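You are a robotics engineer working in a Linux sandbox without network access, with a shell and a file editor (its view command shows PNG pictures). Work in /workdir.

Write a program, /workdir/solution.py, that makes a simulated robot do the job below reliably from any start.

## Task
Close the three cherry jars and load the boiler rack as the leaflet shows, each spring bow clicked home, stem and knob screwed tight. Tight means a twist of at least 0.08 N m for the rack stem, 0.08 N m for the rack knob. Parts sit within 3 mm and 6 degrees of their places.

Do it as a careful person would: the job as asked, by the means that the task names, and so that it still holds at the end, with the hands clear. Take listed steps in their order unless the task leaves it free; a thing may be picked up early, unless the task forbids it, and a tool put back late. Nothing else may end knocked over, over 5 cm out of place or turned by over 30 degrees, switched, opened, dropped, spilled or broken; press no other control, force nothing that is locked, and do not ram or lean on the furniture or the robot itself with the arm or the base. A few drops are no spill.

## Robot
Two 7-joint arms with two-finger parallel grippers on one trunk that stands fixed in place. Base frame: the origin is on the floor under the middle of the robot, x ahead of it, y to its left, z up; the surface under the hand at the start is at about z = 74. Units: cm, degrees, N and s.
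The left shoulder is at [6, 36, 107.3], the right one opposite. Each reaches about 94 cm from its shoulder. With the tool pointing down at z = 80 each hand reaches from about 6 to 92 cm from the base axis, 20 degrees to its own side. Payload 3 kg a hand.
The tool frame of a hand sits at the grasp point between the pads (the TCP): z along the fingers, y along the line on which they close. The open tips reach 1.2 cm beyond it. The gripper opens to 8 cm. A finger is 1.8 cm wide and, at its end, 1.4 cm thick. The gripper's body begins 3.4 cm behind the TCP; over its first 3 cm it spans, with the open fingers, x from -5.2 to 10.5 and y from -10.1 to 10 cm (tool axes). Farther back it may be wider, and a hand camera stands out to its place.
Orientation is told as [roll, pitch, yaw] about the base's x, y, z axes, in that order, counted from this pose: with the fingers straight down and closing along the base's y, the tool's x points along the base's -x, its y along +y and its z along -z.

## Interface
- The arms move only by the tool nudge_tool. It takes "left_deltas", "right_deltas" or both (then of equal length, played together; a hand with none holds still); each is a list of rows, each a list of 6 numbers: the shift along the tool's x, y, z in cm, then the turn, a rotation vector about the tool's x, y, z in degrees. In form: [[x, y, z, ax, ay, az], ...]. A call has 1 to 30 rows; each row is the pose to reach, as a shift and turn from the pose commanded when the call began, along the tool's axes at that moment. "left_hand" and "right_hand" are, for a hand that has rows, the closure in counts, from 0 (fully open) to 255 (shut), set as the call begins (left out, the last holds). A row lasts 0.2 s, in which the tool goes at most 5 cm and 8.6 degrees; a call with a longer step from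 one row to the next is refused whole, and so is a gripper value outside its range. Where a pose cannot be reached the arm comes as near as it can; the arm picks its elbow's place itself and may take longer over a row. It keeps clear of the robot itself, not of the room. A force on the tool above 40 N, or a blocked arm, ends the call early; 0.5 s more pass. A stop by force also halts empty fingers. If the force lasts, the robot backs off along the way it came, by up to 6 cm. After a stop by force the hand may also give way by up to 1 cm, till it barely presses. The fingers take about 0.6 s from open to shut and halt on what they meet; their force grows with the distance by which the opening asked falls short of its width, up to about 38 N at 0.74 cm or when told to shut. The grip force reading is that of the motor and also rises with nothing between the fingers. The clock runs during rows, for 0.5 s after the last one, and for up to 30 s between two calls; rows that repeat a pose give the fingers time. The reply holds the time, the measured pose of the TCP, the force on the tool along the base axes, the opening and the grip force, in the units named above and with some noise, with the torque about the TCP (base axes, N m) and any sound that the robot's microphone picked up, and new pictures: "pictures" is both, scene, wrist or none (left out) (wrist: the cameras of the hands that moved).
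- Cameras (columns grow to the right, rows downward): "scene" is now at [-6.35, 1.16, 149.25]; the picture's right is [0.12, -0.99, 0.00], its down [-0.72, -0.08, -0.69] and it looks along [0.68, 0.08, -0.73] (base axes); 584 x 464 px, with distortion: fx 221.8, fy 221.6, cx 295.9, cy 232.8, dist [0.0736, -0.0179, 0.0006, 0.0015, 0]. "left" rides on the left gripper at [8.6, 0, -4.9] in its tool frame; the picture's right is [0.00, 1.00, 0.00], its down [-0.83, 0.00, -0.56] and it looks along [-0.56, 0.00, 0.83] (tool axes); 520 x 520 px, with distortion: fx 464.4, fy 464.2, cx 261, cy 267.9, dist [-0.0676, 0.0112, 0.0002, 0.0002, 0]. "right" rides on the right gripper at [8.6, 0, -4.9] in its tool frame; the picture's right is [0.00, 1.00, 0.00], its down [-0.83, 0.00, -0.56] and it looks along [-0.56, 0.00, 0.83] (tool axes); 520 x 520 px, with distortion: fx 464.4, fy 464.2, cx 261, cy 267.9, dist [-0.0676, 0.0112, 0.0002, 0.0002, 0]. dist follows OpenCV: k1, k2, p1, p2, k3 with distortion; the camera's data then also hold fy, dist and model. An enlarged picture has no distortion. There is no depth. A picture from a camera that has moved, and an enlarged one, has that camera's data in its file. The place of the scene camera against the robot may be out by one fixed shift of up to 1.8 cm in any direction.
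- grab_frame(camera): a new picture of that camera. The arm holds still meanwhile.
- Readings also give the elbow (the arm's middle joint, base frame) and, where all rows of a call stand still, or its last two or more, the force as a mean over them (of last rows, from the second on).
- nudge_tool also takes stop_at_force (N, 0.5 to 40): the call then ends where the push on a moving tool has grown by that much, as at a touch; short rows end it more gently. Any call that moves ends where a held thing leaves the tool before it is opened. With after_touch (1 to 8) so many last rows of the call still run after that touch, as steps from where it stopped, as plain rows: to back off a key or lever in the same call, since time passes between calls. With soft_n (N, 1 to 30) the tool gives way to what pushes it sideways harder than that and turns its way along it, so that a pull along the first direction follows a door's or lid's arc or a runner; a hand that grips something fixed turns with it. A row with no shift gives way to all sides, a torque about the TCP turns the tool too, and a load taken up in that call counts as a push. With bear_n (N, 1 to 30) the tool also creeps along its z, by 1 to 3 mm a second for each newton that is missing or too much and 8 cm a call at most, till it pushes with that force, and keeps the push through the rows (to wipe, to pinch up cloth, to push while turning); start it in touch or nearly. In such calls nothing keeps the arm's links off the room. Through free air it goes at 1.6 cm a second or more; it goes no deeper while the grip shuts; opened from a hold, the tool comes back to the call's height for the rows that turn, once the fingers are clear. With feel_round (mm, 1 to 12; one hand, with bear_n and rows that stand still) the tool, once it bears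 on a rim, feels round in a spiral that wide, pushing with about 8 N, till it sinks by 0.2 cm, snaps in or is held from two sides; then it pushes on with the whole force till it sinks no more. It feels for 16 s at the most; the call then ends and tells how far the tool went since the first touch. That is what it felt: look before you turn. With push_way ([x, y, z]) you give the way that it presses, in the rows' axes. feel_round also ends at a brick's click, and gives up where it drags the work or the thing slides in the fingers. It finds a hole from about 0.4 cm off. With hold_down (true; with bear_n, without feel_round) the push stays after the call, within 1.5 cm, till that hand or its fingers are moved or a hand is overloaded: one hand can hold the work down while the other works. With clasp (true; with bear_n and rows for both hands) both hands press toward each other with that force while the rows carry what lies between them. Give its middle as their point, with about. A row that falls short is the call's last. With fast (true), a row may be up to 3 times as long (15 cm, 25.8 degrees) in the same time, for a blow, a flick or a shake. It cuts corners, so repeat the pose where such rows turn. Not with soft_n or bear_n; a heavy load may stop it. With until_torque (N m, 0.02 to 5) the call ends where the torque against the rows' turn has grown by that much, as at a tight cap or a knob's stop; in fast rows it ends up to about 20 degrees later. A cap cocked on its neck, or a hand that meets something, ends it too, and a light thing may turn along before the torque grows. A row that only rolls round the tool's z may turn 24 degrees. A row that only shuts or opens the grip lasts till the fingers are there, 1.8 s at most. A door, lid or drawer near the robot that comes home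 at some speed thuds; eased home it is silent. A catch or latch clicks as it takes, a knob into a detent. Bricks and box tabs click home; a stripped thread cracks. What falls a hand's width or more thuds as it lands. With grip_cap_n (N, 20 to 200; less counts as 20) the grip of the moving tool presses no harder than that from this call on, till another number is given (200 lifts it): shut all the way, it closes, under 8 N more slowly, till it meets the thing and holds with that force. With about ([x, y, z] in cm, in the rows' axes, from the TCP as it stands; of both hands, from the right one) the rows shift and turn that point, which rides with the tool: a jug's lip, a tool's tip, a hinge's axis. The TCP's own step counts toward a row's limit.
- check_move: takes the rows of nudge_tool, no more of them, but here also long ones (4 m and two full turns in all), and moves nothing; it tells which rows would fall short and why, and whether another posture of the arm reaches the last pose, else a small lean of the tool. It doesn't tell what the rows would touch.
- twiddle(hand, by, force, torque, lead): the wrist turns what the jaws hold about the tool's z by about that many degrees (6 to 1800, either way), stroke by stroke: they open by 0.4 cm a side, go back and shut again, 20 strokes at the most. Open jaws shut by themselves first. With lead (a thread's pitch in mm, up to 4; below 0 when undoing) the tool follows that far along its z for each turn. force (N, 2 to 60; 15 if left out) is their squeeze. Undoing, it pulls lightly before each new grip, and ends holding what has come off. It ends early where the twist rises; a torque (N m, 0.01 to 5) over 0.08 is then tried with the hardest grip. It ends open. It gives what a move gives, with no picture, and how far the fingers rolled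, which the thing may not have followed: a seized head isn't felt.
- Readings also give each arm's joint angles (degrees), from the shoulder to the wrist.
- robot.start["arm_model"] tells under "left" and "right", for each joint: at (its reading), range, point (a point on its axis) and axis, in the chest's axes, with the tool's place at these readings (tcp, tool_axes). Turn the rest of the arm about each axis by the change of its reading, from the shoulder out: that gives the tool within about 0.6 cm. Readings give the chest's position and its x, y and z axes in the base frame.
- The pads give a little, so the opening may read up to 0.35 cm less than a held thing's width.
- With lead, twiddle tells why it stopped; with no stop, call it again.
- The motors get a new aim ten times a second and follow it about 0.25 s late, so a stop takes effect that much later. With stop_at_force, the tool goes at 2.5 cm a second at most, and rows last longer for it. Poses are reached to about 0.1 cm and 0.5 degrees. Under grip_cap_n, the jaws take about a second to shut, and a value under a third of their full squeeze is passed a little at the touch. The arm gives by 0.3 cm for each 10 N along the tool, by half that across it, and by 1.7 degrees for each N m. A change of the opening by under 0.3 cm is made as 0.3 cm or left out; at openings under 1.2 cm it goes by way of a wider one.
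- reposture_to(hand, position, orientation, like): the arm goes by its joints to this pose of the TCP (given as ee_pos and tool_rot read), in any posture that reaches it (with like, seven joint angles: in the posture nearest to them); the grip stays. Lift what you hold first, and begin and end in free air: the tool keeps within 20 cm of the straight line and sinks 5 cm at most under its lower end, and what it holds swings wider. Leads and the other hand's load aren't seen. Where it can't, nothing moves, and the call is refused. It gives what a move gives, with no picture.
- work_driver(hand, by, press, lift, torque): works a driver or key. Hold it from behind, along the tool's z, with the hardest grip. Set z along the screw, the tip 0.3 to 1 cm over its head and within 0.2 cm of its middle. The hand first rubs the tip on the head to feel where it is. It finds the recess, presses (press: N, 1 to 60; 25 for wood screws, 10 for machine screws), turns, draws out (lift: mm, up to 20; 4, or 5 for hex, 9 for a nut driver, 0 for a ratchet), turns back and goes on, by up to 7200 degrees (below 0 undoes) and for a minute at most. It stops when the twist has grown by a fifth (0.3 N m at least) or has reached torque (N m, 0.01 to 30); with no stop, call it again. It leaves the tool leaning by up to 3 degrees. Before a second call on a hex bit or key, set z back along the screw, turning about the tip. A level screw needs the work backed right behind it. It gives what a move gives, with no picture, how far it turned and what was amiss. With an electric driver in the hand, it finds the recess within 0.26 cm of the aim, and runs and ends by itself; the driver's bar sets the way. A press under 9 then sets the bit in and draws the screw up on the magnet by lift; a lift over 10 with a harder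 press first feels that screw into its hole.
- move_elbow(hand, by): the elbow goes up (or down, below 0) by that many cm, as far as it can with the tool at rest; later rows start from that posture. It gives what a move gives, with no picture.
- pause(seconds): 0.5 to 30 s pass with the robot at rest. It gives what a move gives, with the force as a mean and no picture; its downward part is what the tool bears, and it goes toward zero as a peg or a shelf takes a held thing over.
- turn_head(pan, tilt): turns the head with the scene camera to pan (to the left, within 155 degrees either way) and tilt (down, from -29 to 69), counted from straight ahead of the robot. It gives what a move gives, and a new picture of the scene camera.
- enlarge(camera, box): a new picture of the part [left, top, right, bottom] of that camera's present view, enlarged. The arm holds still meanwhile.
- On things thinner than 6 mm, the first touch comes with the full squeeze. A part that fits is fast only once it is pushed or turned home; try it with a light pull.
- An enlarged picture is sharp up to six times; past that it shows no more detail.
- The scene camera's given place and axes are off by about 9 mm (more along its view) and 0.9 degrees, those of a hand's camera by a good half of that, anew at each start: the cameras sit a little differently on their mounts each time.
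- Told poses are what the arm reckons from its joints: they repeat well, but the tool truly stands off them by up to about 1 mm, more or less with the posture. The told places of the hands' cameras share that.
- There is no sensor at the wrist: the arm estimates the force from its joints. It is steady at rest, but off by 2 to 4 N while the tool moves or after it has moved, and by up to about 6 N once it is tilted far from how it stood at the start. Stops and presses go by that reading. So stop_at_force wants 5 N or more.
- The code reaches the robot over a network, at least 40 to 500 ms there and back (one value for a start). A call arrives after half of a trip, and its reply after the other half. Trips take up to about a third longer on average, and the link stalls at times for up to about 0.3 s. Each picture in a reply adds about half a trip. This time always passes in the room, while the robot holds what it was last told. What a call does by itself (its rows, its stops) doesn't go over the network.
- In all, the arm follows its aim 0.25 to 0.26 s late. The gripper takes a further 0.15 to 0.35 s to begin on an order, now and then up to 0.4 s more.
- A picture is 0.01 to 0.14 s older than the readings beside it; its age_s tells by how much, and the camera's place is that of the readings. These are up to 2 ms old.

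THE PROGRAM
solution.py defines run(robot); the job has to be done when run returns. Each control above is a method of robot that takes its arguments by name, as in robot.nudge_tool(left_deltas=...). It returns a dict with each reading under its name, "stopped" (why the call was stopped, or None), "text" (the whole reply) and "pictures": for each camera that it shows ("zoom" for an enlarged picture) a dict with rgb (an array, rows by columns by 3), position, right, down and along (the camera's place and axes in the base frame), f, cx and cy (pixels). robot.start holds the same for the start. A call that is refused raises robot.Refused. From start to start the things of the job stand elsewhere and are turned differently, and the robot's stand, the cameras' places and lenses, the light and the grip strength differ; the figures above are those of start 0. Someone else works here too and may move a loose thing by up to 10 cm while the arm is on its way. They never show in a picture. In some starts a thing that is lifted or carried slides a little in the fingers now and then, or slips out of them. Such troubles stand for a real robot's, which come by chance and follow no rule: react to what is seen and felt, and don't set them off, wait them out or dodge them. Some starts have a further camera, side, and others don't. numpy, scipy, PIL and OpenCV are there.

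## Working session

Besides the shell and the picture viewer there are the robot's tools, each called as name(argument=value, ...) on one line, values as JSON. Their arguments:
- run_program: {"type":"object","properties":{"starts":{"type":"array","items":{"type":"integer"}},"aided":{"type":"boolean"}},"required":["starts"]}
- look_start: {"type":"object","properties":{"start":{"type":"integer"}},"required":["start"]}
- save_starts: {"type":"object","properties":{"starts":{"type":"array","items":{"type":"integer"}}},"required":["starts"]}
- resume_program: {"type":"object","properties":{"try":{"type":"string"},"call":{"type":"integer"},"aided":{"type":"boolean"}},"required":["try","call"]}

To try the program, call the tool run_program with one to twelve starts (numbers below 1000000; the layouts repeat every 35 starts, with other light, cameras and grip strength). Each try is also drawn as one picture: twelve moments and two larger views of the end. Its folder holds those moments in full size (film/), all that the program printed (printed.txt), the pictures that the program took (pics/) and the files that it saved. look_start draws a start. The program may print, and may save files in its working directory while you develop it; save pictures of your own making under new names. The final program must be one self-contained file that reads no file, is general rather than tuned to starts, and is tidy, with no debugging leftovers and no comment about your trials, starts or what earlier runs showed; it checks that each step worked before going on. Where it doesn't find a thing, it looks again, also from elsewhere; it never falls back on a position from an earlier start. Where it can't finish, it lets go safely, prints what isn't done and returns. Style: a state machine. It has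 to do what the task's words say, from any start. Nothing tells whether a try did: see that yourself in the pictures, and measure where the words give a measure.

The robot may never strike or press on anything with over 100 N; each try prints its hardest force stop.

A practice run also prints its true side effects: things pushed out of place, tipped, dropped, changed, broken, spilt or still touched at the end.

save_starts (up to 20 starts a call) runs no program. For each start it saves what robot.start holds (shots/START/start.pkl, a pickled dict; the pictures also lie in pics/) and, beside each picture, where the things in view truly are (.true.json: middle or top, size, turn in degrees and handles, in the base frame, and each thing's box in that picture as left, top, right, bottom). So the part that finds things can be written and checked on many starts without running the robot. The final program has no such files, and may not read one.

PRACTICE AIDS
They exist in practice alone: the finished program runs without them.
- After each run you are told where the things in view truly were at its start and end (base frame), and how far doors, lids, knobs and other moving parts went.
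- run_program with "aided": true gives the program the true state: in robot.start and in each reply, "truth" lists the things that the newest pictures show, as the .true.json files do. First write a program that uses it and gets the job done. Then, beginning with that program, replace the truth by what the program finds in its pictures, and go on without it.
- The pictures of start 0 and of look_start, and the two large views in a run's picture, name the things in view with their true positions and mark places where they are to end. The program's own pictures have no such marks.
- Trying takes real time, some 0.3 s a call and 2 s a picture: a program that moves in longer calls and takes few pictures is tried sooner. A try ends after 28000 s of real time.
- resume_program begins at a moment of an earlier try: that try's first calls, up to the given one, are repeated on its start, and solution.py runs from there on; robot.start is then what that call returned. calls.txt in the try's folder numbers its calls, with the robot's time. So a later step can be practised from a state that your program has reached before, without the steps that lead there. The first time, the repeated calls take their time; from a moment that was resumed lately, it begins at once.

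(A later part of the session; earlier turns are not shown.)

```bash
cd /workdir; cat dev/src/p2_vision.py
```

```text
# ------------------------------------------------------------------------------------------------
# Seeing
# ------------------------------------------------------------------------------------------------

WOOD = np.log(np.float32([156, 122, 80]))
# Colours as log(red / green), log(green / blue) and log(green), each against the table's wood:
# the middle, then the tolerance.
TINTS = {
    "wood": ((0, 0, 0), (0.08, 0.12, 0.4)),
    "grey": ((-0.26, -0.44, -0.1), (0.12, 0.2, 0.7)),
    "red": ((0.9, -0.45, -1.0), (0.55, 0.35, 1.3)),
    "orange": ((0.6, 0.08, -0.2), (0.3, 0.25, 0.7)),
    "green": ((-0.17, 0.12, 0.0), (0.09, 0.18, 0.6)),
    "blue": ((-0.7, -1.0, -0.2), (0.35, 0.45, 1.0)),
    "dark": ((-0.05, -0.1, -0.8), (0.2, 0.3, 0.5)),
    "dull": ((-0.15, -0.28, -0.3), (0.12, 0.2, 0.6)),
    "pale": ((0.02, -0.04, 0.4), (0.1, 0.15, 0.25)),
    "white": ((-0.2, -0.3, 0.6), (0.12, 0.22, 0.45)),
}
Sight = namedtuple("Sight", "view points ways spots share")
Fit = namedtuple("Fit", "pose support colour share")  # share: how much of it is in view


def blur(image, sigma):
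    return cv2.GaussianBlur(image, (0, 0), sigma)


def colours(logs):
    return logs @ np.float32([[1, 0, 0], [-1, 1, 1], [0, -1, 0]])


def camera_pose(picture):
    pose = move(*picture["position"])
    axes = np.column_stack([picture["right"], picture["down"], picture["along"]])
    pose[:3, :3] = Rotation.from_matrix(axes).as_matrix()
    return pose


class View:
    """A picture without distortion, as logarithms of its brightness against the table's wood.

    The camera's x is the picture's right, its y down and its z along the view.
    """

    def __init__(self, logs, camera, focal, centre):
        self.logs, self.camera, self.focal, self.centre = logs, camera, focal, np.array(centre)
        self.size = np.array(logs.shape[1::-1])
        self.maps, self.screens = {}, []

    @classmethod
    def of(cls, picture, error=np.eye(4)):
        logs = np.log(picture["rgb"].astype(np.float32) + 10) - WOOD
        few = blur(logs, 1.5)[::4, ::4]
        wood = few[(np.abs(colours(few)) < (0.17, 0.22, 0.7)).all(2)]
        if len(wood) > 200:
            logs -= np.median(wood, axis=0)
        return cls(logs, camera_pose(picture) @ error, picture["f"], (picture["cx"], picture["cy"]))

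    @classmethod
    def from_above(cls, views, low, high, scale=7.0):
        """Views from one place, joined as a camera there that looks straight down would see them."""
        eye = origin(views[0].camera)
        size = (np.subtract(high, low) * scale).astype(int)
        joined = cls(np.zeros((*size[::-1], 3), np.float32), move(*eye, ax=180),
                     scale * (eye[2] - TABLE_Z), scale * np.array([eye[0] - low[0], high[1] - eye[1]]))
        total = np.full((*size[::-1], 1), 1e-6, np.float32)
        for view in views:
            warp = view.matrix() @ inv(joined.matrix())
            weight = view.margin(np.indices(view.size).T).astype(np.float32) ** 3
            logs, weight = (cv2.warpPerspective(image, warp, size, flags=cv2.WARP_INVERSE_MAP | 1)
                            for image in (view.logs, weight))
            joined.logs += logs * weight[..., None]
            total += weight[..., None]
        joined.logs /= total
        return joined

    def matrix(self):
        """From directions in the base frame to pixels."""
        lens = np.diag([self.focal, self.focal, 1])
        lens[:2, 2] = self.centre
        return lens @ self.camera[:3, :3].T

    def project(self, points):
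        local = (points - origin(self.camera)) @ self.camera[:3, :3]
        return self.centre + self.focal * local[..., :2] / np.maximum(local[..., 2:], 1e-3)

    def at_height(self, pixel, z):
        """The point at height z that a pixel shows."""
        ray = inv(self.matrix()) @ [*pixel, 1]
        return origin(self.camera) + ray * (z - self.camera[2, 3]) / ray[2]

    def scale(self, point):
        """Pixels to the cm at a point."""
        return self.focal / norm(point - origin(self.camera))

    def margin(self, pixels):
        return np.minimum(pixels, self.size - 1 - pixels).min(-1)

    def sample(self, image, pixels):
        return cv2.remap(image, pixels.clip(-9, 9999).astype(np.float32), None, cv2.INTER_LINEAR)

    def edges(self):
        """Edge strength with its direction (as a double angle), in units of the picture's grain."""
        if "edges" not in self.maps:
            logs = blur(self.logs, 1.0)
            across, down = (cv2.Sobel(logs, -1, *order) / 8 for order in ((1, 0), (0, 1)))
            field = np.dstack([dot(across, across) - dot(down, down), 2 * dot(across, down)])
            self.maps["edges"] = field / (6 * np.median(norm(field, axis=2)) + 2e-4)
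        return self.maps["edges"]

    def soft_edges(self, sigma):
        """The same with all clear edges counted alike, and spread over `sigma` pixels."""
        if sigma not in self.maps:
            field = self.edges() / (1 + norm(self.edges(), axis=2, keepdims=True))
            self.maps[sigma] = blur(field, sigma) * np.float32(np.hypot(1, sigma / 2))
        return self.maps[sigma]

    def tint(self, name, sigma):
        """How well each pixel matches a colour, from 0 to 1, spread over `sigma` pixels."""
        if "colours" not in self.maps:
            colour = colours(blur(self.logs, 1.0))
            wood = (np.abs(colour) < (0.08, 0.12, 0.6)).all(2).astype(np.float32)
            light, share = (cv2.blur(image, (161, 161)) for image in (wood * colour[..., 2], wood))
            colour[..., 2] -= light / (share + 0.03)
            self.maps["colours"] = colour
        if (name, sigma) not in self.maps:
            middle, tolerance = np.float32(TINTS[name])
            off = (self.maps["colours"] - middle) / tolerance
            self.maps[name, sigma] = blur(1 / (1 + dot(off, off) ** 3), sigma)
        return self.maps[name, sigma]


def sight(view, shape, pose, screens=()):
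    """What a view should show of a shape at a pose, behind other (shape, pose) pairs."""
    eye = origin(view.camera)

    def shown(points):
        seen = view.margin(view.project(points)) > 4
        for other, at in (*screens, *view.screens):
            seen[seen] = ~other.hides(place(inv(at), points[seen]), place(inv(at), eye)[0])
        return seen

    scale = view.scale(place(pose, (shape.low + shape.high) / 2)[0])
    points, ways = shape.edges(place(inv(pose), eye)[0], min(7 / scale, shape.radius / 6))
    points, ways = place(pose, points), rotate(pose, ways)
    spots = {tint: place(pose, at)[shown(place(pose, at))] for tint, at in shape.spots.items()}
    seen = shown(points)
    return Sight(view, points[seen], ways[seen], spots, seen.mean())


def trace(seen, shifts, every=1):
    """The pixels of a sight's edges, and their normals, once they have moved by each shift."""
    points, ways = seen.points[::every], seen.ways[::every]
    pixels = seen.view.project(place(shifts, points))
    ways = unit(seen.view.project(place(shifts, points + 0.01 * ways)) - pixels)
    return pixels, ways[..., ::-1] * [-1, 1]


def response(field, normals):
    x, y = normals[..., 0], normals[..., 1]
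    return field[..., 0] * (x * x - y * y) + field[..., 1] * 2 * x * y


def colour_match(view, spots, shifts, sigma=1):
    """How well the view shows the colours of the spots, once they have moved by each shift."""
    match = np.ones(len(shifts))
    for tint, points in spots.items():
        if len(points):
            match *= view.sample(view.tint(tint, sigma), view.project(place(shifts, points))).mean(1)
    return match


def slopes(seen, shift_of, values):
    """Edge pixels and normals at some values, and how fast each value moves them across."""
    trials = values + 0.01 * np.eye(len(values) + 1, len(values), -1)
    pixels, normals = trace(seen, shift_of(trials, seen.view))
    return pixels[0], normals[0], dot(pixels[1:] - pixels[0], normals[0]).T / 0.01


def search(seen, shift_of, spans):
    """The values, within their spans, that best lay a sight on its picture, and their score."""
    rates = np.sqrt((slopes(seen, shift_of, 0 * spans)[2] ** 2).mean(0)) * 1.4 + 1e-6
    sigma = next(s for s in (1.5, 3, 6, 12, 24, 48, 96)
                 if s == 96 or np.prod(2 * np.round(spans * rates / (1.3 * s)) + 1) < 4000)
    counts = np.round(spans * rates / (1.3 * sigma))
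    cells = grid(*[np.arange(-n, n + 1) for n in counts]) * 1.3 * sigma / rates
    while True:
        shifts = shift_of(cells, seen.view)
        pixels, normals = trace(seen, shifts, 1 + len(seen.points) * len(cells) // 300000)
        scores = response(seen.view.sample(seen.view.soft_edges(sigma), pixels), normals).mean(1)
        if spans[:3].max() >= 1:
            scores += 0.3 * colour_match(seen.view, seen.spots, shifts, sigma / 1.5)
        if sigma == 1.5:
            return cells[scores.argmax()], scores.max()
        sigma /= 2
        near = grid(*[[-1, 0, 1] if span > sigma else [0] for span in spans * rates])
        best = cells[np.argsort(-scores)[:max(4, 400 // len(near))]]
        cells = (best[:, None] + near * 1.3 * sigma / rates).reshape(-1, len(spans))
        cells = np.unique(cells.clip(-spans, spans).round(4), axis=0)


def nearest_edges(view, pixels, normals, reach):
    """How far along each normal the nearest clear edge lies, and how clear it is."""
    offsets = np.arange(-2 * reach, 2 * reach + 0.1, 0.5)
    samples = view.sample(view.edges(), pixels[:, None] + offsets[:, None] * normals[:, None])
    profile = np.sqrt(response(samples, normals[:, None]).clip(0))
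    before, middle, after = profile[:, :-2], profile[:, 1:-1], profile[:, 2:]
    clear = (middle > before) * (middle >= after) * middle ** 2 / (1 + middle ** 2)
    pick = np.arange(len(pixels)), (clear / (1 + (offsets[1:-1] / reach) ** 2)).argmax(1)
    curve = np.minimum(before[pick] - 2 * middle[pick] + after[pick], -1e-6)
    return offsets[1:-1][pick[1]] + ((before - after)[pick] / curve).clip(-1, 1) / 4, clear[pick]


def adjust(sights, shift_of, spans, values):
    """Refine values by robust least squares; also returns the share of edges that are there."""
    for reach in (3, 3, 2, 2, 1.5, 1.5, 1.5):
        rows, gaps, clear = [], [], []
        for seen in sights:
            pixels, normals, slope = slopes(seen, shift_of, values)
            gap, strength = nearest_edges(seen.view, pixels, normals, reach)
            rows, gaps, clear = rows + [slope], gaps + [gap], clear + [strength]
        rows, gaps, clear = np.vstack(rows), np.hstack(gaps), np.hstack(clear)
        weights = clear / (1 + (2 * gaps / reach) ** 2) * min(1, 60 / len(gaps))
        prior = 4 / (spans + 1e-4) ** 2
        values = values + np.linalg.solve(rows.T * weights @ rows + np.diag(prior),
                                          rows.T @ (weights * gaps) - prior * values)
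    return values, np.mean(clear / (1 + (gaps / 1.5) ** 4))


def half_turn(shape, pose):
    """How far a shape can turn about the vertical, either way, before it looks the same again."""
    return shape.period / 2 if lean(pose) < 30 else 180


def fit(view, shape, guess, spans, screens=(), pivot=None):
    """The pose, near a guess, at which a shape matches a view.

    `spans` says how far it may be shifted along and turned about the pivot's axes, which are
    the base's, at the shape's origin, unless given.
    """
    spans = np.array(spans, float)
    pivot = move(*origin(guess)) if pivot is None else pivot
    spans[5] = min(spans[5], half_turn(shape, guess))
    sectors = int(np.ceil(spans[5] / 20)) or 1
    spans[5] /= sectors

    def shift_of(values, _=None):
        return pivot @ motion(values) @ inv(pivot)

    found = []
    for turn in (2 * np.arange(sectors) + 1 - sectors) * spans[5]:
        start = shift_of([0, 0, 0, 0, 0, turn]) @ guess
        seen = sight(view, shape, start, screens)
        if len(seen.points) > 15:
            values, score = search(seen, shift_of, spans)
            found.append((score, values + [0, 0, 0, 0, 0, turn]))
    if not found:
        return Fit(guess, 0, 0, 0)
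    values = max(found, key=lambda entry: entry[0])[1]
    start, values[5] = shift_of([0, 0, 0, 0, 0, values[5]]) @ guess, 0
    seen = sight(view, shape, shift_of(values) @ start, screens)
    if len(seen.points) <= 15:
        return Fit(guess, 0, 0, 0)
    back = inv(shift_of(values))
    values, support = adjust([seen], lambda trial, _: shift_of(trial) @ back, spans, values)
    colour = colour_match(view, seen.spots, shift_of(values)[None] @ back)[0]
    return Fit(shift_of(values) @ start, support, colour, seen.share)


def find(view, shape, rest, low, high, screens=(), count=6):
    """Fits of a shape that rests as given anywhere between two corners, the likeliest first."""
    cell = np.clip(np.ptp(np.vstack(list(shape.spots.values())), axis=0).max() / 9, 0.6, 1.5)
    axes = [np.arange(a, b + cell, cell) for a, b in zip(low, high)]
    places, eye = move(*grid(*axes).T), origin(view.camera)
    sigma = round(0.5 * cell * view.scale(origin(places[len(places) // 2] @ rest)))
    turns = np.arange(-half_turn(shape, rest), half_turn(shape, rest) + 1, 15)
    spots = {tint: place(rest, points) for tint, points in shape.spots.items()}
    heat = np.array([np.hstack([colour_match(view, spots, some @ move(az=turn), max(sigma, 1))
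                                for some in np.array_split(places, len(places) // 30000 + 1)])
                     for turn in turns])
    body = place(rest, shape.skin)
    for other, at in screens:  # leave out the places behind and beneath other things
        warm = heat.max(0) > 0.05
        middles = origin(places[warm]) + body.mean(0)
        taller = place(at, other.skin)
        taller = cKDTree(taller[taller[:, 2] > body[:, 2].max(), :2])
        free = taller.query(middles[:, :2])[0] > np.ptp(body, axis=0)[:2].min() / 2
        heat[:, warm] *= free & ~other.hides(place(inv(at), middles), place(inv(at), eye))
    best, fits = heat.max(0), []
    while len(fits) < count and best.max() > 0.05:
        index = best.argmax()
        best[norm(origin(places - places[index]), axis=1) < 3 * cell + 1] = 0
        guess = places[index] @ move(az=turns[heat[:, index].argmax()]) @ rest
        turn = 180 if shape in (RACK, RING) else 20
        fits.append(fit(view, shape, guess, [1 + cell, 1 + cell, 0, 0, 0, turn], screens))
    return sorted(fits, key=lambda found: -found.support * found.colour ** 0.5)


def camera_error(views, poses):
    """How a hand's camera sits off its mount, from where the rack seems to be in several views.

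    Also returns the rack's true pose, and how far (cm) the views still disagree.
    """
    marks = circles((9, 1.2), (3, 3))

    def rack(values):
        return move(*origin(poses[-1])[:2] + values[6:8], TABLE_Z, az=heading(poses[-1]) + values[8])

    def misfit(values):
        return np.hstack([
            (view.project(place(view.camera @ inv(view.camera @ motion(values[:6])) @ rack(values), marks))
             - view.project(place(pose, marks))).ravel() / view.scale(origin(pose))
            for view, pose in zip(views, poses)])

    values = least_squares(lambda values: np.append(misfit(values), 0.1 * values[:6]), np.zeros(9)).x
    return motion(values[:6]), rack(values), np.sqrt(np.mean(misfit(values) ** 2))
```

```bash
cd /workdir; cat dev/src/p3_arms.py dev/src/p4_world.py
```

```text
# ------------------------------------------------------------------------------------------------
# Arms
# ------------------------------------------------------------------------------------------------

FLANGE, WRIST_OFFSET, UPPER_ARM, FOREARM, FOREARM_KINK = 21.07, 8.8, 32.7, 39.3, 12.1
NEAREST, FARTHEST = 26.0, 71.3  # from the shoulder to the wrist
ROLL_SPAN = 152.0               # of the last joint, either way from its middle
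Posture = namedtuple("Posture", "span roll bend wrist forearm")


class Arm:
    """One arm: where it is, what it can reach, and its moves."""

    def __init__(self, robot, name):
        self.robot, self.name = robot, name
        self.side = 1 if name == "left" else -1
        model = robot.start["arm_model"][name]
        self.shoulder = np.add(robot.start["chest position"], model["point"][0])
        self.mid_roll = self.side * np.mean(model["range"][6])
        self.park = move(*self.shoulder) @ move(az=58 * self.side) @ move(42, 0, 7) @ DOWN
        self.read(robot.start)
        self.aim = self.pose
        picture = robot.start["pictures"][name]
        self.mount = inv(self.pose) @ camera_pose(picture)
        self.frame = [0, 0, *picture["rgb"].shape[1::-1]]
        self.camera_error = np.eye(4)

    def read(self, reply):
        self.reply = reply
        self.pose = move(*reply[self.name + "_ee_pos"])
        turn = Rotation.from_euler("xyz", reply[self.name + "_tool_rot"], degrees=True)
        self.pose[:3, :3] = turn.as_matrix() @ DOWN[:3, :3]
        self.width = reply[self.name + "_width"]
        self.roll = self.side * reply[self.name + "_joint angles"][6]

    def look(self):
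        picture = self.robot.enlarge(camera=self.name, box=self.frame)["pictures"]["zoom"]
        self.pose = camera_pose(picture) @ inv(self.mount)
        view = View.of(picture, self.camera_error)
        view.screens = self.fingers()
        return view

    def fingers(self):
        return [(FINGER, self.pose @ move(az=turn) @ move(y=self.width / 2)) for turn in (0, 180)]

    def parked(self):
        return norm(origin(self.pose - self.park)) < 3

    # What the arm can reach

    def posture(self, tools):
        """The arm's posture, elbow up, at these tool poses."""
        along = tools[..., :3, 2]
        flange = origin(tools) - FLANGE * along
        reach = flange - self.shoulder
        depth = dot(reach, along)
        span = np.hypot(depth, norm(reach - depth[..., None] * along, axis=-1) - WRIST_OFFSET)
        cosine = (FOREARM ** 2 + span ** 2 - UPPER_ARM ** 2) / (2 * FOREARM * span)
        dip = (np.arccos(np.clip(cosine, -1, 1)) + np.radians(FOREARM_KINK))[..., None]
        forearm = reach
        for _ in range(4):
            outward = unit(forearm - dot(forearm, along)[..., None] * along)
            wrist = flange - WRIST_OFFSET * outward
            line = unit(wrist - self.shoulder)
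            forearm = np.cos(dip) * line - np.sin(dip) * unit(UP - line[..., 2:] * line)
        roll = np.degrees(np.arctan2(-dot(outward, tools[..., :3, 1]),
                                     -dot(outward, tools[..., :3, 0])))
        bend = np.degrees(np.arccos(dot(forearm, along)))
        return Posture(span, wrap(roll - self.mid_roll), bend, wrist, forearm)

    def strain(self, tools):
        """How near the arm is to a limit at these poses: 0 is at ease, inf is out of reach."""
        posture = self.posture(tools)
        slack = np.stack([(FARTHEST - posture.span) / 3, (posture.span - NEAREST) / 6,
                          (ROLL_SPAN - np.abs(posture.roll)) / 20, (posture.bend - 14) / 12])
        costs = (np.clip(1 - slack, 0, 1) ** 2).sum(0) + (posture.span - 50).clip(0) / 40
        return np.where(slack.min(0) < 0, np.inf, costs)

    # Paths

    def polar(self, tool, roll):
        """A pose as radius, bearing and height about the shoulder, lean (2) and twist."""
        x, y, z = origin(tool) - self.shoulder
        bearing = np.degrees(np.arctan2(y, x))
        local = move(az=-bearing) @ tool
        swing = unit(np.cross(-UP, local[:3, 2])) * np.degrees(np.arccos(-local[2, 2].clip(-1, 1)))
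        twist = heading(move(0, 0, 0, *-swing) @ local @ DOWN)
        return np.array([np.hypot(x, y), bearing, z, *swing[:2], roll + wrap(twist - roll)])

    def from_polar(self, values):
        radius, bearing, z, lean_x, lean_y, twist = values.T
        return (move(*self.shoulder, az=bearing) @ move(radius, 0, z, lean_x, lean_y)
                @ move(az=twist) @ DOWN)

    def route(self, goal, height):
        """Three runs of poses: up to a height, round the shoulder, and down to the goal."""
        first = self.polar(self.aim, self.roll)
        last = self.polar(goal, self.mid_roll + self.posture(goal).roll)
        corners = np.array([first, first, last, last])
        corners[1:3, 2] = np.maximum(corners[1:3, 2], height - self.shoulder[2])
        counts = norm(np.diff(corners, axis=0) * [1, 1.2, 1, .5, .5, .5], axis=1).astype(int) + 1
        values = np.vstack([np.linspace(a, b, count + 1)[1:]
                            for a, b, count in zip(corners, corners[1:], counts)])
        for _ in range(3):
            span = self.posture(self.from_polar(values[:-1])).span
            values[:-1, 0] -= span - np.clip(span, NEAREST - 1, FARTHEST + 0.2)
        return np.split(self.from_polar(values), np.cumsum(counts)[:2])

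    def line(self, goal):
        """Poses along the straight line to the goal."""
        whole = steps_of(inv(self.aim) @ goal)
        count = int(norm(whole * [5, 5, 5, 1, 1, 1])) + 1
        return self.aim @ motion(np.linspace(0, 1, count + 1)[1:, None] * whole)

    # Moves

    def send(self, poses, **options):
        """One call through these poses. Returns whether it ended at a touch that was asked for."""
        rows = steps_of(inv(self.aim) @ poses).tolist()
        self.read(self.robot.nudge_tool(**{self.name + "_deltas": rows}, **options))
        stopped = self.reply["stopped"] or ""
        short = any("out of reach" in key for key in self.reply)
        if stopped or short or "bear_n" in options:
            self.aim = self.pose
        else:
            # Rows count from the commanded pose, which the readings give only roughly.
            slack = np.repeat([0.08, 0.3], 3)
            off = 0.7 * steps_of(inv(self.pose) @ poses[-1])
            self.aim = self.pose @ motion(off.clip(-slack, slack))
        if short:
            raise Snag(f"the {self.name} arm fell short")
        if stopped and "as was asked" not in stopped:
            raise Snag(stopped)
        return bool(stopped)

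    def follow(self, path, pace=4.3, **options):
        """Go along a path at up to `pace` cm a row, starting and ending gently."""
        steps = steps_of(inv(np.concatenate([[self.aim], path[:-1]])) @ path)
        costs = np.maximum(norm(steps[:, :3], axis=1) / pace, norm(steps[:, 3:], axis=1) / 6.8)
        total, picks, spent = costs.sum(), [], 0.0
        for index, (done, cost) in enumerate(zip(np.cumsum(costs), costs)):
            allowed = min(1.0, 0.45 + 0.5 * min(done, total - done))
            if spent and spent + cost > allowed:
                picks.append(index - 1)
                spent = 0.0
            spent += cost
        rows = path[picks + [-1, -1]]
        while len(rows):
            turned = norm(steps_of(inv(self.aim) @ rows[:30])[:, 3:], axis=1)
            count = int(np.argmax(np.append(turned, np.inf) > 110))
            if self.send(rows[:count], **options):
                return True
            rows = rows[count:]
        return False

    def slide(self, goal, **options):
        return self.follow(self.line(goal), **options)

    def grip(self, opening):
        """Set the jaws, and return the opening that they came to."""
        counts = int(np.clip(round(255 * (1 - opening / 8)), 0, 255))
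        self.send(np.array([self.aim] * 3), **{self.name + "_hand": counts})
        return self.width

    def twiddle(self, **options):
        self.read(self.robot.twiddle(hand=self.name, **options))
        self.aim = self.pose
        return self.reply["stopped"] or ""


# ------------------------------------------------------------------------------------------------
# What stands where, and the room that it leaves for the hands
# ------------------------------------------------------------------------------------------------

Sought = namedtuple("Sought", "count support colour rests")
ON_TABLE = move(z=TABLE_Z)
# What to look for and in which order, how clear a find has to be, and how each thing rests.
SOUGHT = {
    LEAFLET: Sought(1, 0.25, 0.4, [ON_TABLE]),
    BOWL: Sought(1, 0.45, 0.5, [ON_TABLE]),
    RACK: Sought(1, 0.42, 0.7, [ON_TABLE]),
    THERMOMETER: Sought(1, 0.45, 0.15, [ON_TABLE @ PEGS[1]]),
    KNOB: Sought(1, 0.62, 0.4, [ON_TABLE @ PEGS[1]]),
    HOLDER: Sought(1, 0.3, 0, []),
    STEM: Sought(1, 0.35, 0, []),
    JAR: Sought(3, 0.42, 0.2, [ON_TABLE]),
    RING: Sought(3, 0.5, 0.55, [ON_TABLE @ RING_STANDS[1]]),
    TRAY: Sought(1, 0.3, 0, []),
    LID: Sought(3, 0.45, 0.45, [ON_TABLE @ LID_STANDS[1]]),
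    STAND: Sought(1, 0.5, 0.45, [ON_TABLE]),
    BOW: Sought(3, 0.48, 0.3, [ON_TABLE @ move(z=0.6, ax=90)]),
}


class Thing:
    """A shape at a pose that is known to within `doubt`; it moves along with its carrier."""

    def __init__(self, shape, pose, doubt):
        self.shape, self.doubt, self.home, self.done = shape, doubt, pose, False
        self.carrier, self.local = None, pose

    @property
    def pose(self):
        return self.carrier.pose @ self.local if self.carrier else self.local

    @pose.setter
    def pose(self, pose):
        self.local = inv(self.carrier.pose) @ pose if self.carrier else pose

    def attach(self, carrier):
        pose, self.carrier = self.pose, carrier
        self.pose = pose

    def middle(self):
        return place(self.pose, (self.shape.low + self.shape.high) / 2)[0]

    def points(self):
        return place(self.pose, self.shape.skin)


def box_gaps(points, low, high):
    return norm(np.maximum(np.maximum(low - points, points - high), 0), axis=-1)


def crowding(gaps):
    """The cost of coming this close to something."""
    return np.where(gaps < 0.15, np.inf, (1.2 / np.maximum(gaps, 0.15) - 0.48).clip(0))


class World:
    def __init__(self):
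        self.things = []

    def all(self, shape):
        return [thing for thing in self.things if thing.shape is shape]

    def missing(self, shape):
        return SOUGHT[shape].count - len(self.all(shape))

    def screens(self, behind=None):
        return [(thing.shape, thing.pose) for thing in self.things
                if thing is not behind and thing.shape is not LID]

    def held_by(self, arm):
        return next((thing for thing in self.things if thing.carrier is arm), None)

    # Finding things

    def hints(self, shape):
        """Where a shape may be, going by the things that belong with it."""
        loose = {kind: [thing.pose for thing in self.all(kind) if not thing.carrier]
                 for kind in SOUGHT}
        if shape is HOLDER:
            ways = [(knob, origin(other - knob)) for knob in loose[KNOB]
                    for other in loose[THERMOMETER] if apart(knob, other) < 9]
            return [move(*origin(knob), az=np.degrees(np.arctan2(way[1], way[0]))) @ inv(PEGS[1])
                    for knob, way in ways]
        if shape is TRAY and len(loose[RING]) == 3:
            return [min(loose[RING], key=lambda ring: apart(ring, np.mean(loose[RING], axis=0)))
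                    @ inv(RING_STANDS[1])]
        fixture, places = {STEM: (HOLDER, PEGS[:1]), KNOB: (HOLDER, PEGS[1:2]),
                           THERMOMETER: (HOLDER, PEGS[2:]), RING: (TRAY, RING_STANDS),
                           LID: (TRAY, LID_STANDS), BOW: (STAND, SADDLES)}.get(shape, (RACK, []))
        return [pose @ local for pose in loose[fixture] for local in places]

    def overlaps(self, shape, pose):
        """Whether a shape would take up the room of a thing that is known already."""
        others = [thing.points() for thing in self.things if thing.shape not in (TRAY, HOLDER)]
        if not others or shape in (TRAY, HOLDER):
            return False
        gaps = cKDTree(np.vstack(others)).query(place(pose, shape.skin), distance_upper_bound=1)[0]
        return np.mean(gaps < 0.6) > 0.2

    def discover(self, view, low, high, doubt):
        """Add the missing things that a view shows between two corners."""
        for shape, sought in SOUGHT.items():
            if not self.missing(shape):
                continue
            fits = [fit(view, shape, hint, [1.2, 1.2, 0, 0, 0, 12], self.screens())._replace(colour=1)
                    for hint in self.hints(shape)]
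            for rest in sought.rests:
                fits += find(view, shape, rest, low, high, self.screens(), self.missing(shape) + 3)
            for found in sorted(fits, key=lambda found: -found.support * found.colour ** 0.5):
                if (self.missing(shape) and found.support > sought.support and found.share > 0.4
                        and found.colour >= sought.colour and not self.overlaps(shape, found.pose)):
                    self.things.append(Thing(shape, found.pose, doubt))

    def measure(self, view, thing, spans, pivot=None, share=0.3):
        """Move a thing to where a view shows it, and say whether it does."""
        found = fit(view, thing.shape, thing.pose, spans, self.screens(thing), pivot)
        if found.support < 0.75 * SOUGHT[thing.shape].support or found.share < share:
            return False
        thing.pose = found.pose
        return True

    def refresh(self, view):
        """Measure the things in doubt that are well in view."""
        for thing in self.things:
            if thing.doubt > 0.2 and sight(view, thing.shape, thing.pose).share > 0.5:
                if self.measure(view, thing, [thing.doubt + 0.5] * 2 + [0, 0, 0, 8]):
                    thing.doubt, thing.home = 0.1, thing.pose

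    # Keeping clear of them

    def gaps(self, arm, tools, opening, part=None, at=None):
        """How near the arm comes to anything at each tool pose.

        The hand works on `part`, at the pose `at`; what lies right below that is not in the way.
        """
        others = [thing for thing in self.things if thing is not part and thing.carrier is not arm]
        points = np.vstack([thing.points() for thing in others] + [[0, 0, -99]])
        doubts = np.hstack([np.full(len(thing.shape.skin), thing.doubt) for thing in others] + [0])
        if part:
            beside = norm(points[:, :2] - origin(at)[:2], axis=1) > min(part.shape.radius, 2.9) + 0.15
            beside |= points[:, 2] > place(at, part.shape.skin)[:, 2].max()
            points, doubts = points[beside], doubts[beside]
        load = None if part else self.held_by(arm)
        fingers = FINGER_BOXES + [0, opening / 2, 0]
        corners = np.vstack([grid(*box.T) for box in HAND_BOXES])
        posture, gaps = arm.posture(tools), []
        for tool, wrist, forearm in zip(tools, posture.wrist, posture.forearm):
            lowest = place(tool, corners)[:, 2].min()
            floor = min(lowest, tool[2, 3] - 2, *(place(tool @ load.local, load.shape.skin)[:, 2]
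                                                  if load else ()))
            near = (points[:, 2] + doubts > floor - 3) & (apart_from(points, tool) < 30)
            local = place(inv(tool), points[near])
            mirrored = np.column_stack([local[:, 0], np.abs(local[:, 1]), local[:, 2]])
            each = [box_gaps(mirrored, *box) for box in (*fingers, *HAND_BOXES)]
            each.append(np.hypot((norm(local[:, :2], axis=1) - WRIST_RADIUS).clip(0),
                                 (local[:, 2] - WRIST_START).clip(0)))
            each += [norm(points[near] - wrist + back * forearm, axis=1) - 8 for back in (0, 12)]
            if load:
                each.append(box_gaps(place(inv(load.local), local), load.shape.low, load.shape.high))
            gaps.append(min((np.min(each, axis=0) - doubts[near]).min(initial=9), lowest - TABLE_Z))
        return np.array(gaps)

    def effort(self, arm, tools, opening, part=None, at=None):
        """The cost of holding the tool at each pose: inf where it is out of reach or of room."""
        flat = tools.reshape(-1, 4, 4)
        costs = np.maximum(arm.strain(flat), arm.strain(move(z=5) @ flat))
        costs[(lean(flat) > 50) | (flat[:, 2, 2] > 0)] = np.inf
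        fine = np.isfinite(costs)
        costs[fine] += crowding(self.gaps(arm, flat[fine], opening, part, at))
        return costs.reshape(tools.shape[:-2])

    def hidden(self, points, eyes, behind=None):
        """The share of the points that is hidden from each eye."""
        starts, ends = np.tile(points, (len(eyes), 1)), np.repeat(eyes, len(points), axis=0)
        hidden = np.zeros(len(starts), bool)
        for shape, pose in self.screens(behind):
            hidden |= shape.hides(place(inv(pose), starts), place(inv(pose), ends))
        return hidden.reshape(len(eyes), -1).mean(1)


def apart_from(points, pose):
    return norm(points[:, :2] - origin(pose)[:2], axis=1)
```

```bash
cd /workdir; cat dev/src/p5_plan.py
```

```text
# ------------------------------------------------------------------------------------------------
# How each part is held, and where it goes
# ------------------------------------------------------------------------------------------------

class Grip:
    """A family of grasps: tool poses in a part's frame, by spin and by tilt about the jaws' line.

    `at` is the point between the pads, its z toward the hand; the tips go `depth` past it.
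    A tilt below 0 leans the hand toward its camera.
    """

    def __init__(self, at, depth, spins, tilts, widths, opening, release):
        self.widths, self.opening, self.release = widths, opening, release
        tilts = np.array(tilts, float)
        past = (depth - 0.9 * np.abs(np.sin(np.radians(tilts)))) / np.cos(np.radians(tilts))
        self.poses = (at @ move(az=np.array(spins)[:, None]) @ DOWN @ move(ay=tilts)
                      @ move(z=past - 1.2))
        self.costs = np.abs(tilts) / 15 + 0.5 * (tilts != 0)


ANY_SPIN = np.arange(0, 360, 15)
ROD_TILTS = [0, -30, 30, -45, 45]  # a rod slips into the pads' groove from lesser tilts
GRIPS = {
    JAR: Grip(move(z=5.7), 1.2, ANY_SPIN, [0, -12, 12, -24, 24], (5.0, 5.9), 7.8, 7.0),
    RING: Grip(move(3.95, 0, 0.1), 0.7, [0, 180], [0, -10, 10, -20, 20], (0.7, 1.3), 3.0, 2.2),
    LID: Grip(move(z=0.7), 0.5, ANY_SPIN, [0, -10, 10, -20, 20], (5.4, 5.9), 7.4, 7.0),
    BOW: Grip(move(z=0.1), 0.9, [90, -90], [0, -8, -16, -24], (6.4, 7.0), 8.0, 7.8),
    STEM: Grip(move(z=11.7), 1.2, ANY_SPIN, ROD_TILTS, (1.2, 1.7), 4.0, 3.0),
    KNOB: Grip(move(z=3.0), 1.2, ANY_SPIN, [0, -15, 15], (3.5, 4.1), 6.0, 5.5),
    THERMOMETER: Grip(move(z=15.0), 1.2, ANY_SPIN, ROD_TILTS, (1.0, 1.6), 4.0, 3.0),
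}
# A bow that lies on its side is taken across its feet and given to the other hand. Where that
# can't be done, it is first laid down elsewhere, held across its feet or by its flat.
ACROSS_FEET = move(z=-2.2, ax=-90)
TO_HAND_OVER = Grip(ACROSS_FEET, 0.38, [-90], [0, -12], (6.4, 7.0), 8.0, 8.0)
TO_LAY_DOWN = [Grip(ACROSS_FEET, 0.38, [-90, 90], [0, -15, 15, 30, 45], (6.4, 7.0), 8.0, 8.0),
               Grip(move(ax=-90), 0.38, [0, 180], [0, -15, 15, 30, 45], (-1, 1.2), 2.6, 2.0)]

# In the leaflet's order: what each part goes on and where, how far above that place it first
# meets it, the push (N) that puts it home, and the depth that is then left to screw.
Step = namedtuple("Step", "base places entry push thread", defaults=[0])
STEPS = {
    JAR: Step(RACK, COLLARS, 1.6, 8),
    RING: Step(JAR, [move(z=7.4)], 0.8, 0),
    LID: Step(JAR, [move(z=7.6)], 0.6, 7),
    BOW: Step(JAR, [move(z=8.9, az=90)], 3.0, 26),
    STEM: Step(RACK, [move(z=1.8)], 1.4, 6, 0.5),
    KNOB: Step(STEM, [move(z=12.9)], 1.3, 6, 0.8),
    THERMOMETER: Step(RACK, [SOCKET], 3.5, 7),
}
SET_DOWN = Step(None, [], 0, 6)
DETOUR_COST = 7
Plan = namedtuple("Plan", "cost part arm grip grasp seat then", defaults=[None])


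class Seat:
    """A place for a part: on a base, or (with no base) a spare spot on the table."""

    def __init__(self, base, local):
        self.base, self.local = base, local

    @property
    def pose(self):
        return self.base.pose @ self.local if self.base else self.local


class Planner:
    def __init__(self, world, arms):
        self.world, self.arms, self.table = world, arms, None

    def other(self, arm):
        return self.arms[1 - self.arms.index(arm)]

    def open_seats(self, shape):
        step, done = STEPS[shape], [part for part in self.world.all(shape) if part.done]
        seats = [Seat(base, local) for base in self.world.all(step.base) for local in step.places]
        return [seat for seat in seats if all(apart(seat.pose, part.pose) > 2 for part in done)]

    def viewpoint(self, arms, target, distance, tilt=15, roll=None):
        """The arm and the tool pose from which best to look at a point."""
        turns, best = grid(ANY_SPIN, [-20, -10, 0, 15, 30]), (np.inf, None, None)
        for arm in arms:
            tools = move(az=turns[:, 0]) @ DOWN @ move(ay=turns[:, 1])
            tools = move(*(target - place(tools @ arm.mount, [0, 0, distance])[:, 0]).T) @ tools
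            wanted = arm.roll - arm.mid_roll if roll is None else roll
            costs = (np.abs(turns[:, 1] - tilt) / 15 + arm.parked() + arm.strain(tools)
                     + np.abs(arm.posture(tools).roll - wanted) / (150 if roll is None else 25))
            for index in np.argsort(costs):
                if costs[index] >= best[0]:
                    break
                tool = tools[index:index + 1]
                cost = (costs[index] + crowding(self.world.gaps(arm, tool, 8) - 1.5)[0]
                        + 3 * self.world.hidden(target + [[0, 0, 3]], origin(tool @ arm.mount))[0])
                best = min(best, (cost, arm, tool[0]), key=lambda entry: entry[0])
        return best[1:]

    def path(self, arm, goal):
        """The lowest way to a goal that keeps clear of everything."""
        for height in np.append(np.arange(max(arm.aim[2, 3], goal[2, 3]), 112, 3), 112):
            up, across, down = arm.route(goal, height)
            if self.world.gaps(arm, across[::-2], arm.width).min() > 2:
                break
        return np.concatenate([up, across, down])

    def put_costs(self, arm, part, grip, tools, seat):
        costs = self.world.effort(arm, tools, grip.release, part, seat.pose)
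        if seat.base and part.shape in (JAR, STEM, THERMOMETER):
            fine = np.isfinite(costs)
            mouth = place(seat.pose, circles((0.6, STEPS[part.shape].entry + 0.6)))
            costs[fine] += 4 * self.world.hidden(mouth, origin(tools[fine] @ arm.mount), part)
        return costs

    def best_puts(self, arm, part, grip, seats):
        """For each grasp, the least cost of putting the part on one of the seats, and that seat."""
        costs = np.array([self.put_costs(arm, part, grip, seat.pose @ grip.poses, seat)
                          for seat in seats])
        if part.shape.period < 360 and grip is GRIPS[part.shape]:
            costs[:] = costs.min(1, keepdims=True)
        return costs.min(0), np.array(seats)[costs.argmin(0)]

    def best_pick(self, arm, part, grip, put_costs):
        """The grasp with the least cost for picking and putting, as (cost, index)."""
        costs = put_costs + grip.costs + self.world.effort(arm, part.pose @ grip.poses,
                                                           grip.opening, part, part.pose)
        if part.shape is RING:
            costs[1] += 3  # held the other way round, a ring is out of the camera's sight
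        index = np.unravel_index(costs.argmin(), costs.shape)
        return costs[index], index

    def direct(self, parts, seats):
        """Plans that take a part to a seat, with a hand-over for a bow that lies on its side."""
        grip = GRIPS[parts[0].shape]
        for arm in self.arms:
            costs, best_seats = self.best_puts(arm, parts[0], grip, seats)
            for part in parts:
                if part.shape is BOW and lean(part.pose) > 45:
                    tilt, giver = (costs[0] + grip.costs).argmin(), self.other(arm)
                    taking = Plan(costs[0, tilt] + grip.costs[tilt], part, arm, grip,
                                  grip.poses[0, tilt], best_seats[0, tilt])
                    cost, index = self.best_pick(giver, part, TO_HAND_OVER, taking.cost)
                    yield Plan(cost, part, giver, TO_HAND_OVER, TO_HAND_OVER.poses[index], None, taking)
                else:
                    cost, index = self.best_pick(arm, part, grip, costs)
                    yield Plan(cost + 0.7 * arm.parked(), part, arm, grip, grip.poses[index],
                               best_seats[index])

    def spare_spots(self, part):
        """Bare places on the table before the robot, the roomiest first."""
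        spots = move(*grid(np.arange(38, 62, 4), np.arange(-30, 31, 4)).T, TABLE_Z)
        bare = colour_match(self.table, {"wood": circles((1, 0), (3, 0), (6, 0))}, spots) > 0.7
        points = np.vstack([thing.points()[:, :2] for thing in self.world.things if thing is not part])
        room = cKDTree(points).query(origin(spots)[:, :2])[0]
        merit = np.minimum(room, 13) - 0.15 * np.abs(spots[:, 1, 3]) - 20 * ~bare
        return spots[np.argsort(-merit)]

    def detours(self, parts):
        """Plans that lay a part down where it is easier to take."""
        for part in parts:
            lying = part.shape is BOW and lean(part.pose) > 45
            if part.shape not in (JAR, LID) and not lying:
                continue
            rests = move(z=0.6, az=[90, 45, 135, 0, 180]) @ move(ax=90) if lying else [np.eye(4)]
            seats = [Seat(None, spot @ rest) for spot in self.spare_spots(part)[:2] for rest in rests]
            for arm in self.arms:
                for grip in TO_LAY_DOWN if lying else [GRIPS[part.shape]]:
                    costs, best_seats = self.best_puts(arm, part, grip, seats)
                    cost, index = self.best_pick(arm, part, grip, costs + DETOUR_COST)
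                    yield Plan(cost, part, arm, grip, grip.poses[index], best_seats[index])

    def plan(self, parts, seats):
        plans = list(self.direct(parts, seats))
        if min(plan.cost for plan in plans) > DETOUR_COST:
            plans += self.detours(parts)
        return min(plans, key=lambda plan: plan.cost)

    def best_spin(self, plan):
        """The seat of a held part, spun as far as its symmetry allows to suit the arm."""
        part, seat = plan.part, plan.seat
        spins = move(az=np.arange(0, 360, part.shape.period or 7.5) if lean(seat.pose) < 45 else [0])
        costs = self.put_costs(plan.arm, part, plan.grip, seat.pose @ spins @ inv(part.local), seat)
        if np.isinf(costs.min()):
            raise Snag(f"there is no room to put the {part.shape.name} in place")
        return Seat(seat.base, seat.local @ spins[costs.argmin()])

    def meeting(self, plan):
        """The pose, in free air between the arms, at which a bow changes hands."""
        between = -unit((plan.grasp + plan.then.grasp)[:3, 2])
        level = np.eye(4)
        level[:3, :3] = [[1, 0, 0], np.cross(between, [1, 0, 0]), between]
        poses = move(*grid([40, 44, 48, 52], [-6, 0, 6], [97, 102, 107]).T,
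                     az=90 + 90 * plan.arm.side) @ level
        costs = sum(self.world.effort(each.arm, poses @ each.grasp, 8) for each in (plan, plan.then))
        costs += norm(origin(poses) - [46, 0, 97], axis=1) / 15
        costs += apart(poses, self.world.all(RACK)[0].pose) < 12
        return poses[costs.argmin()]
```

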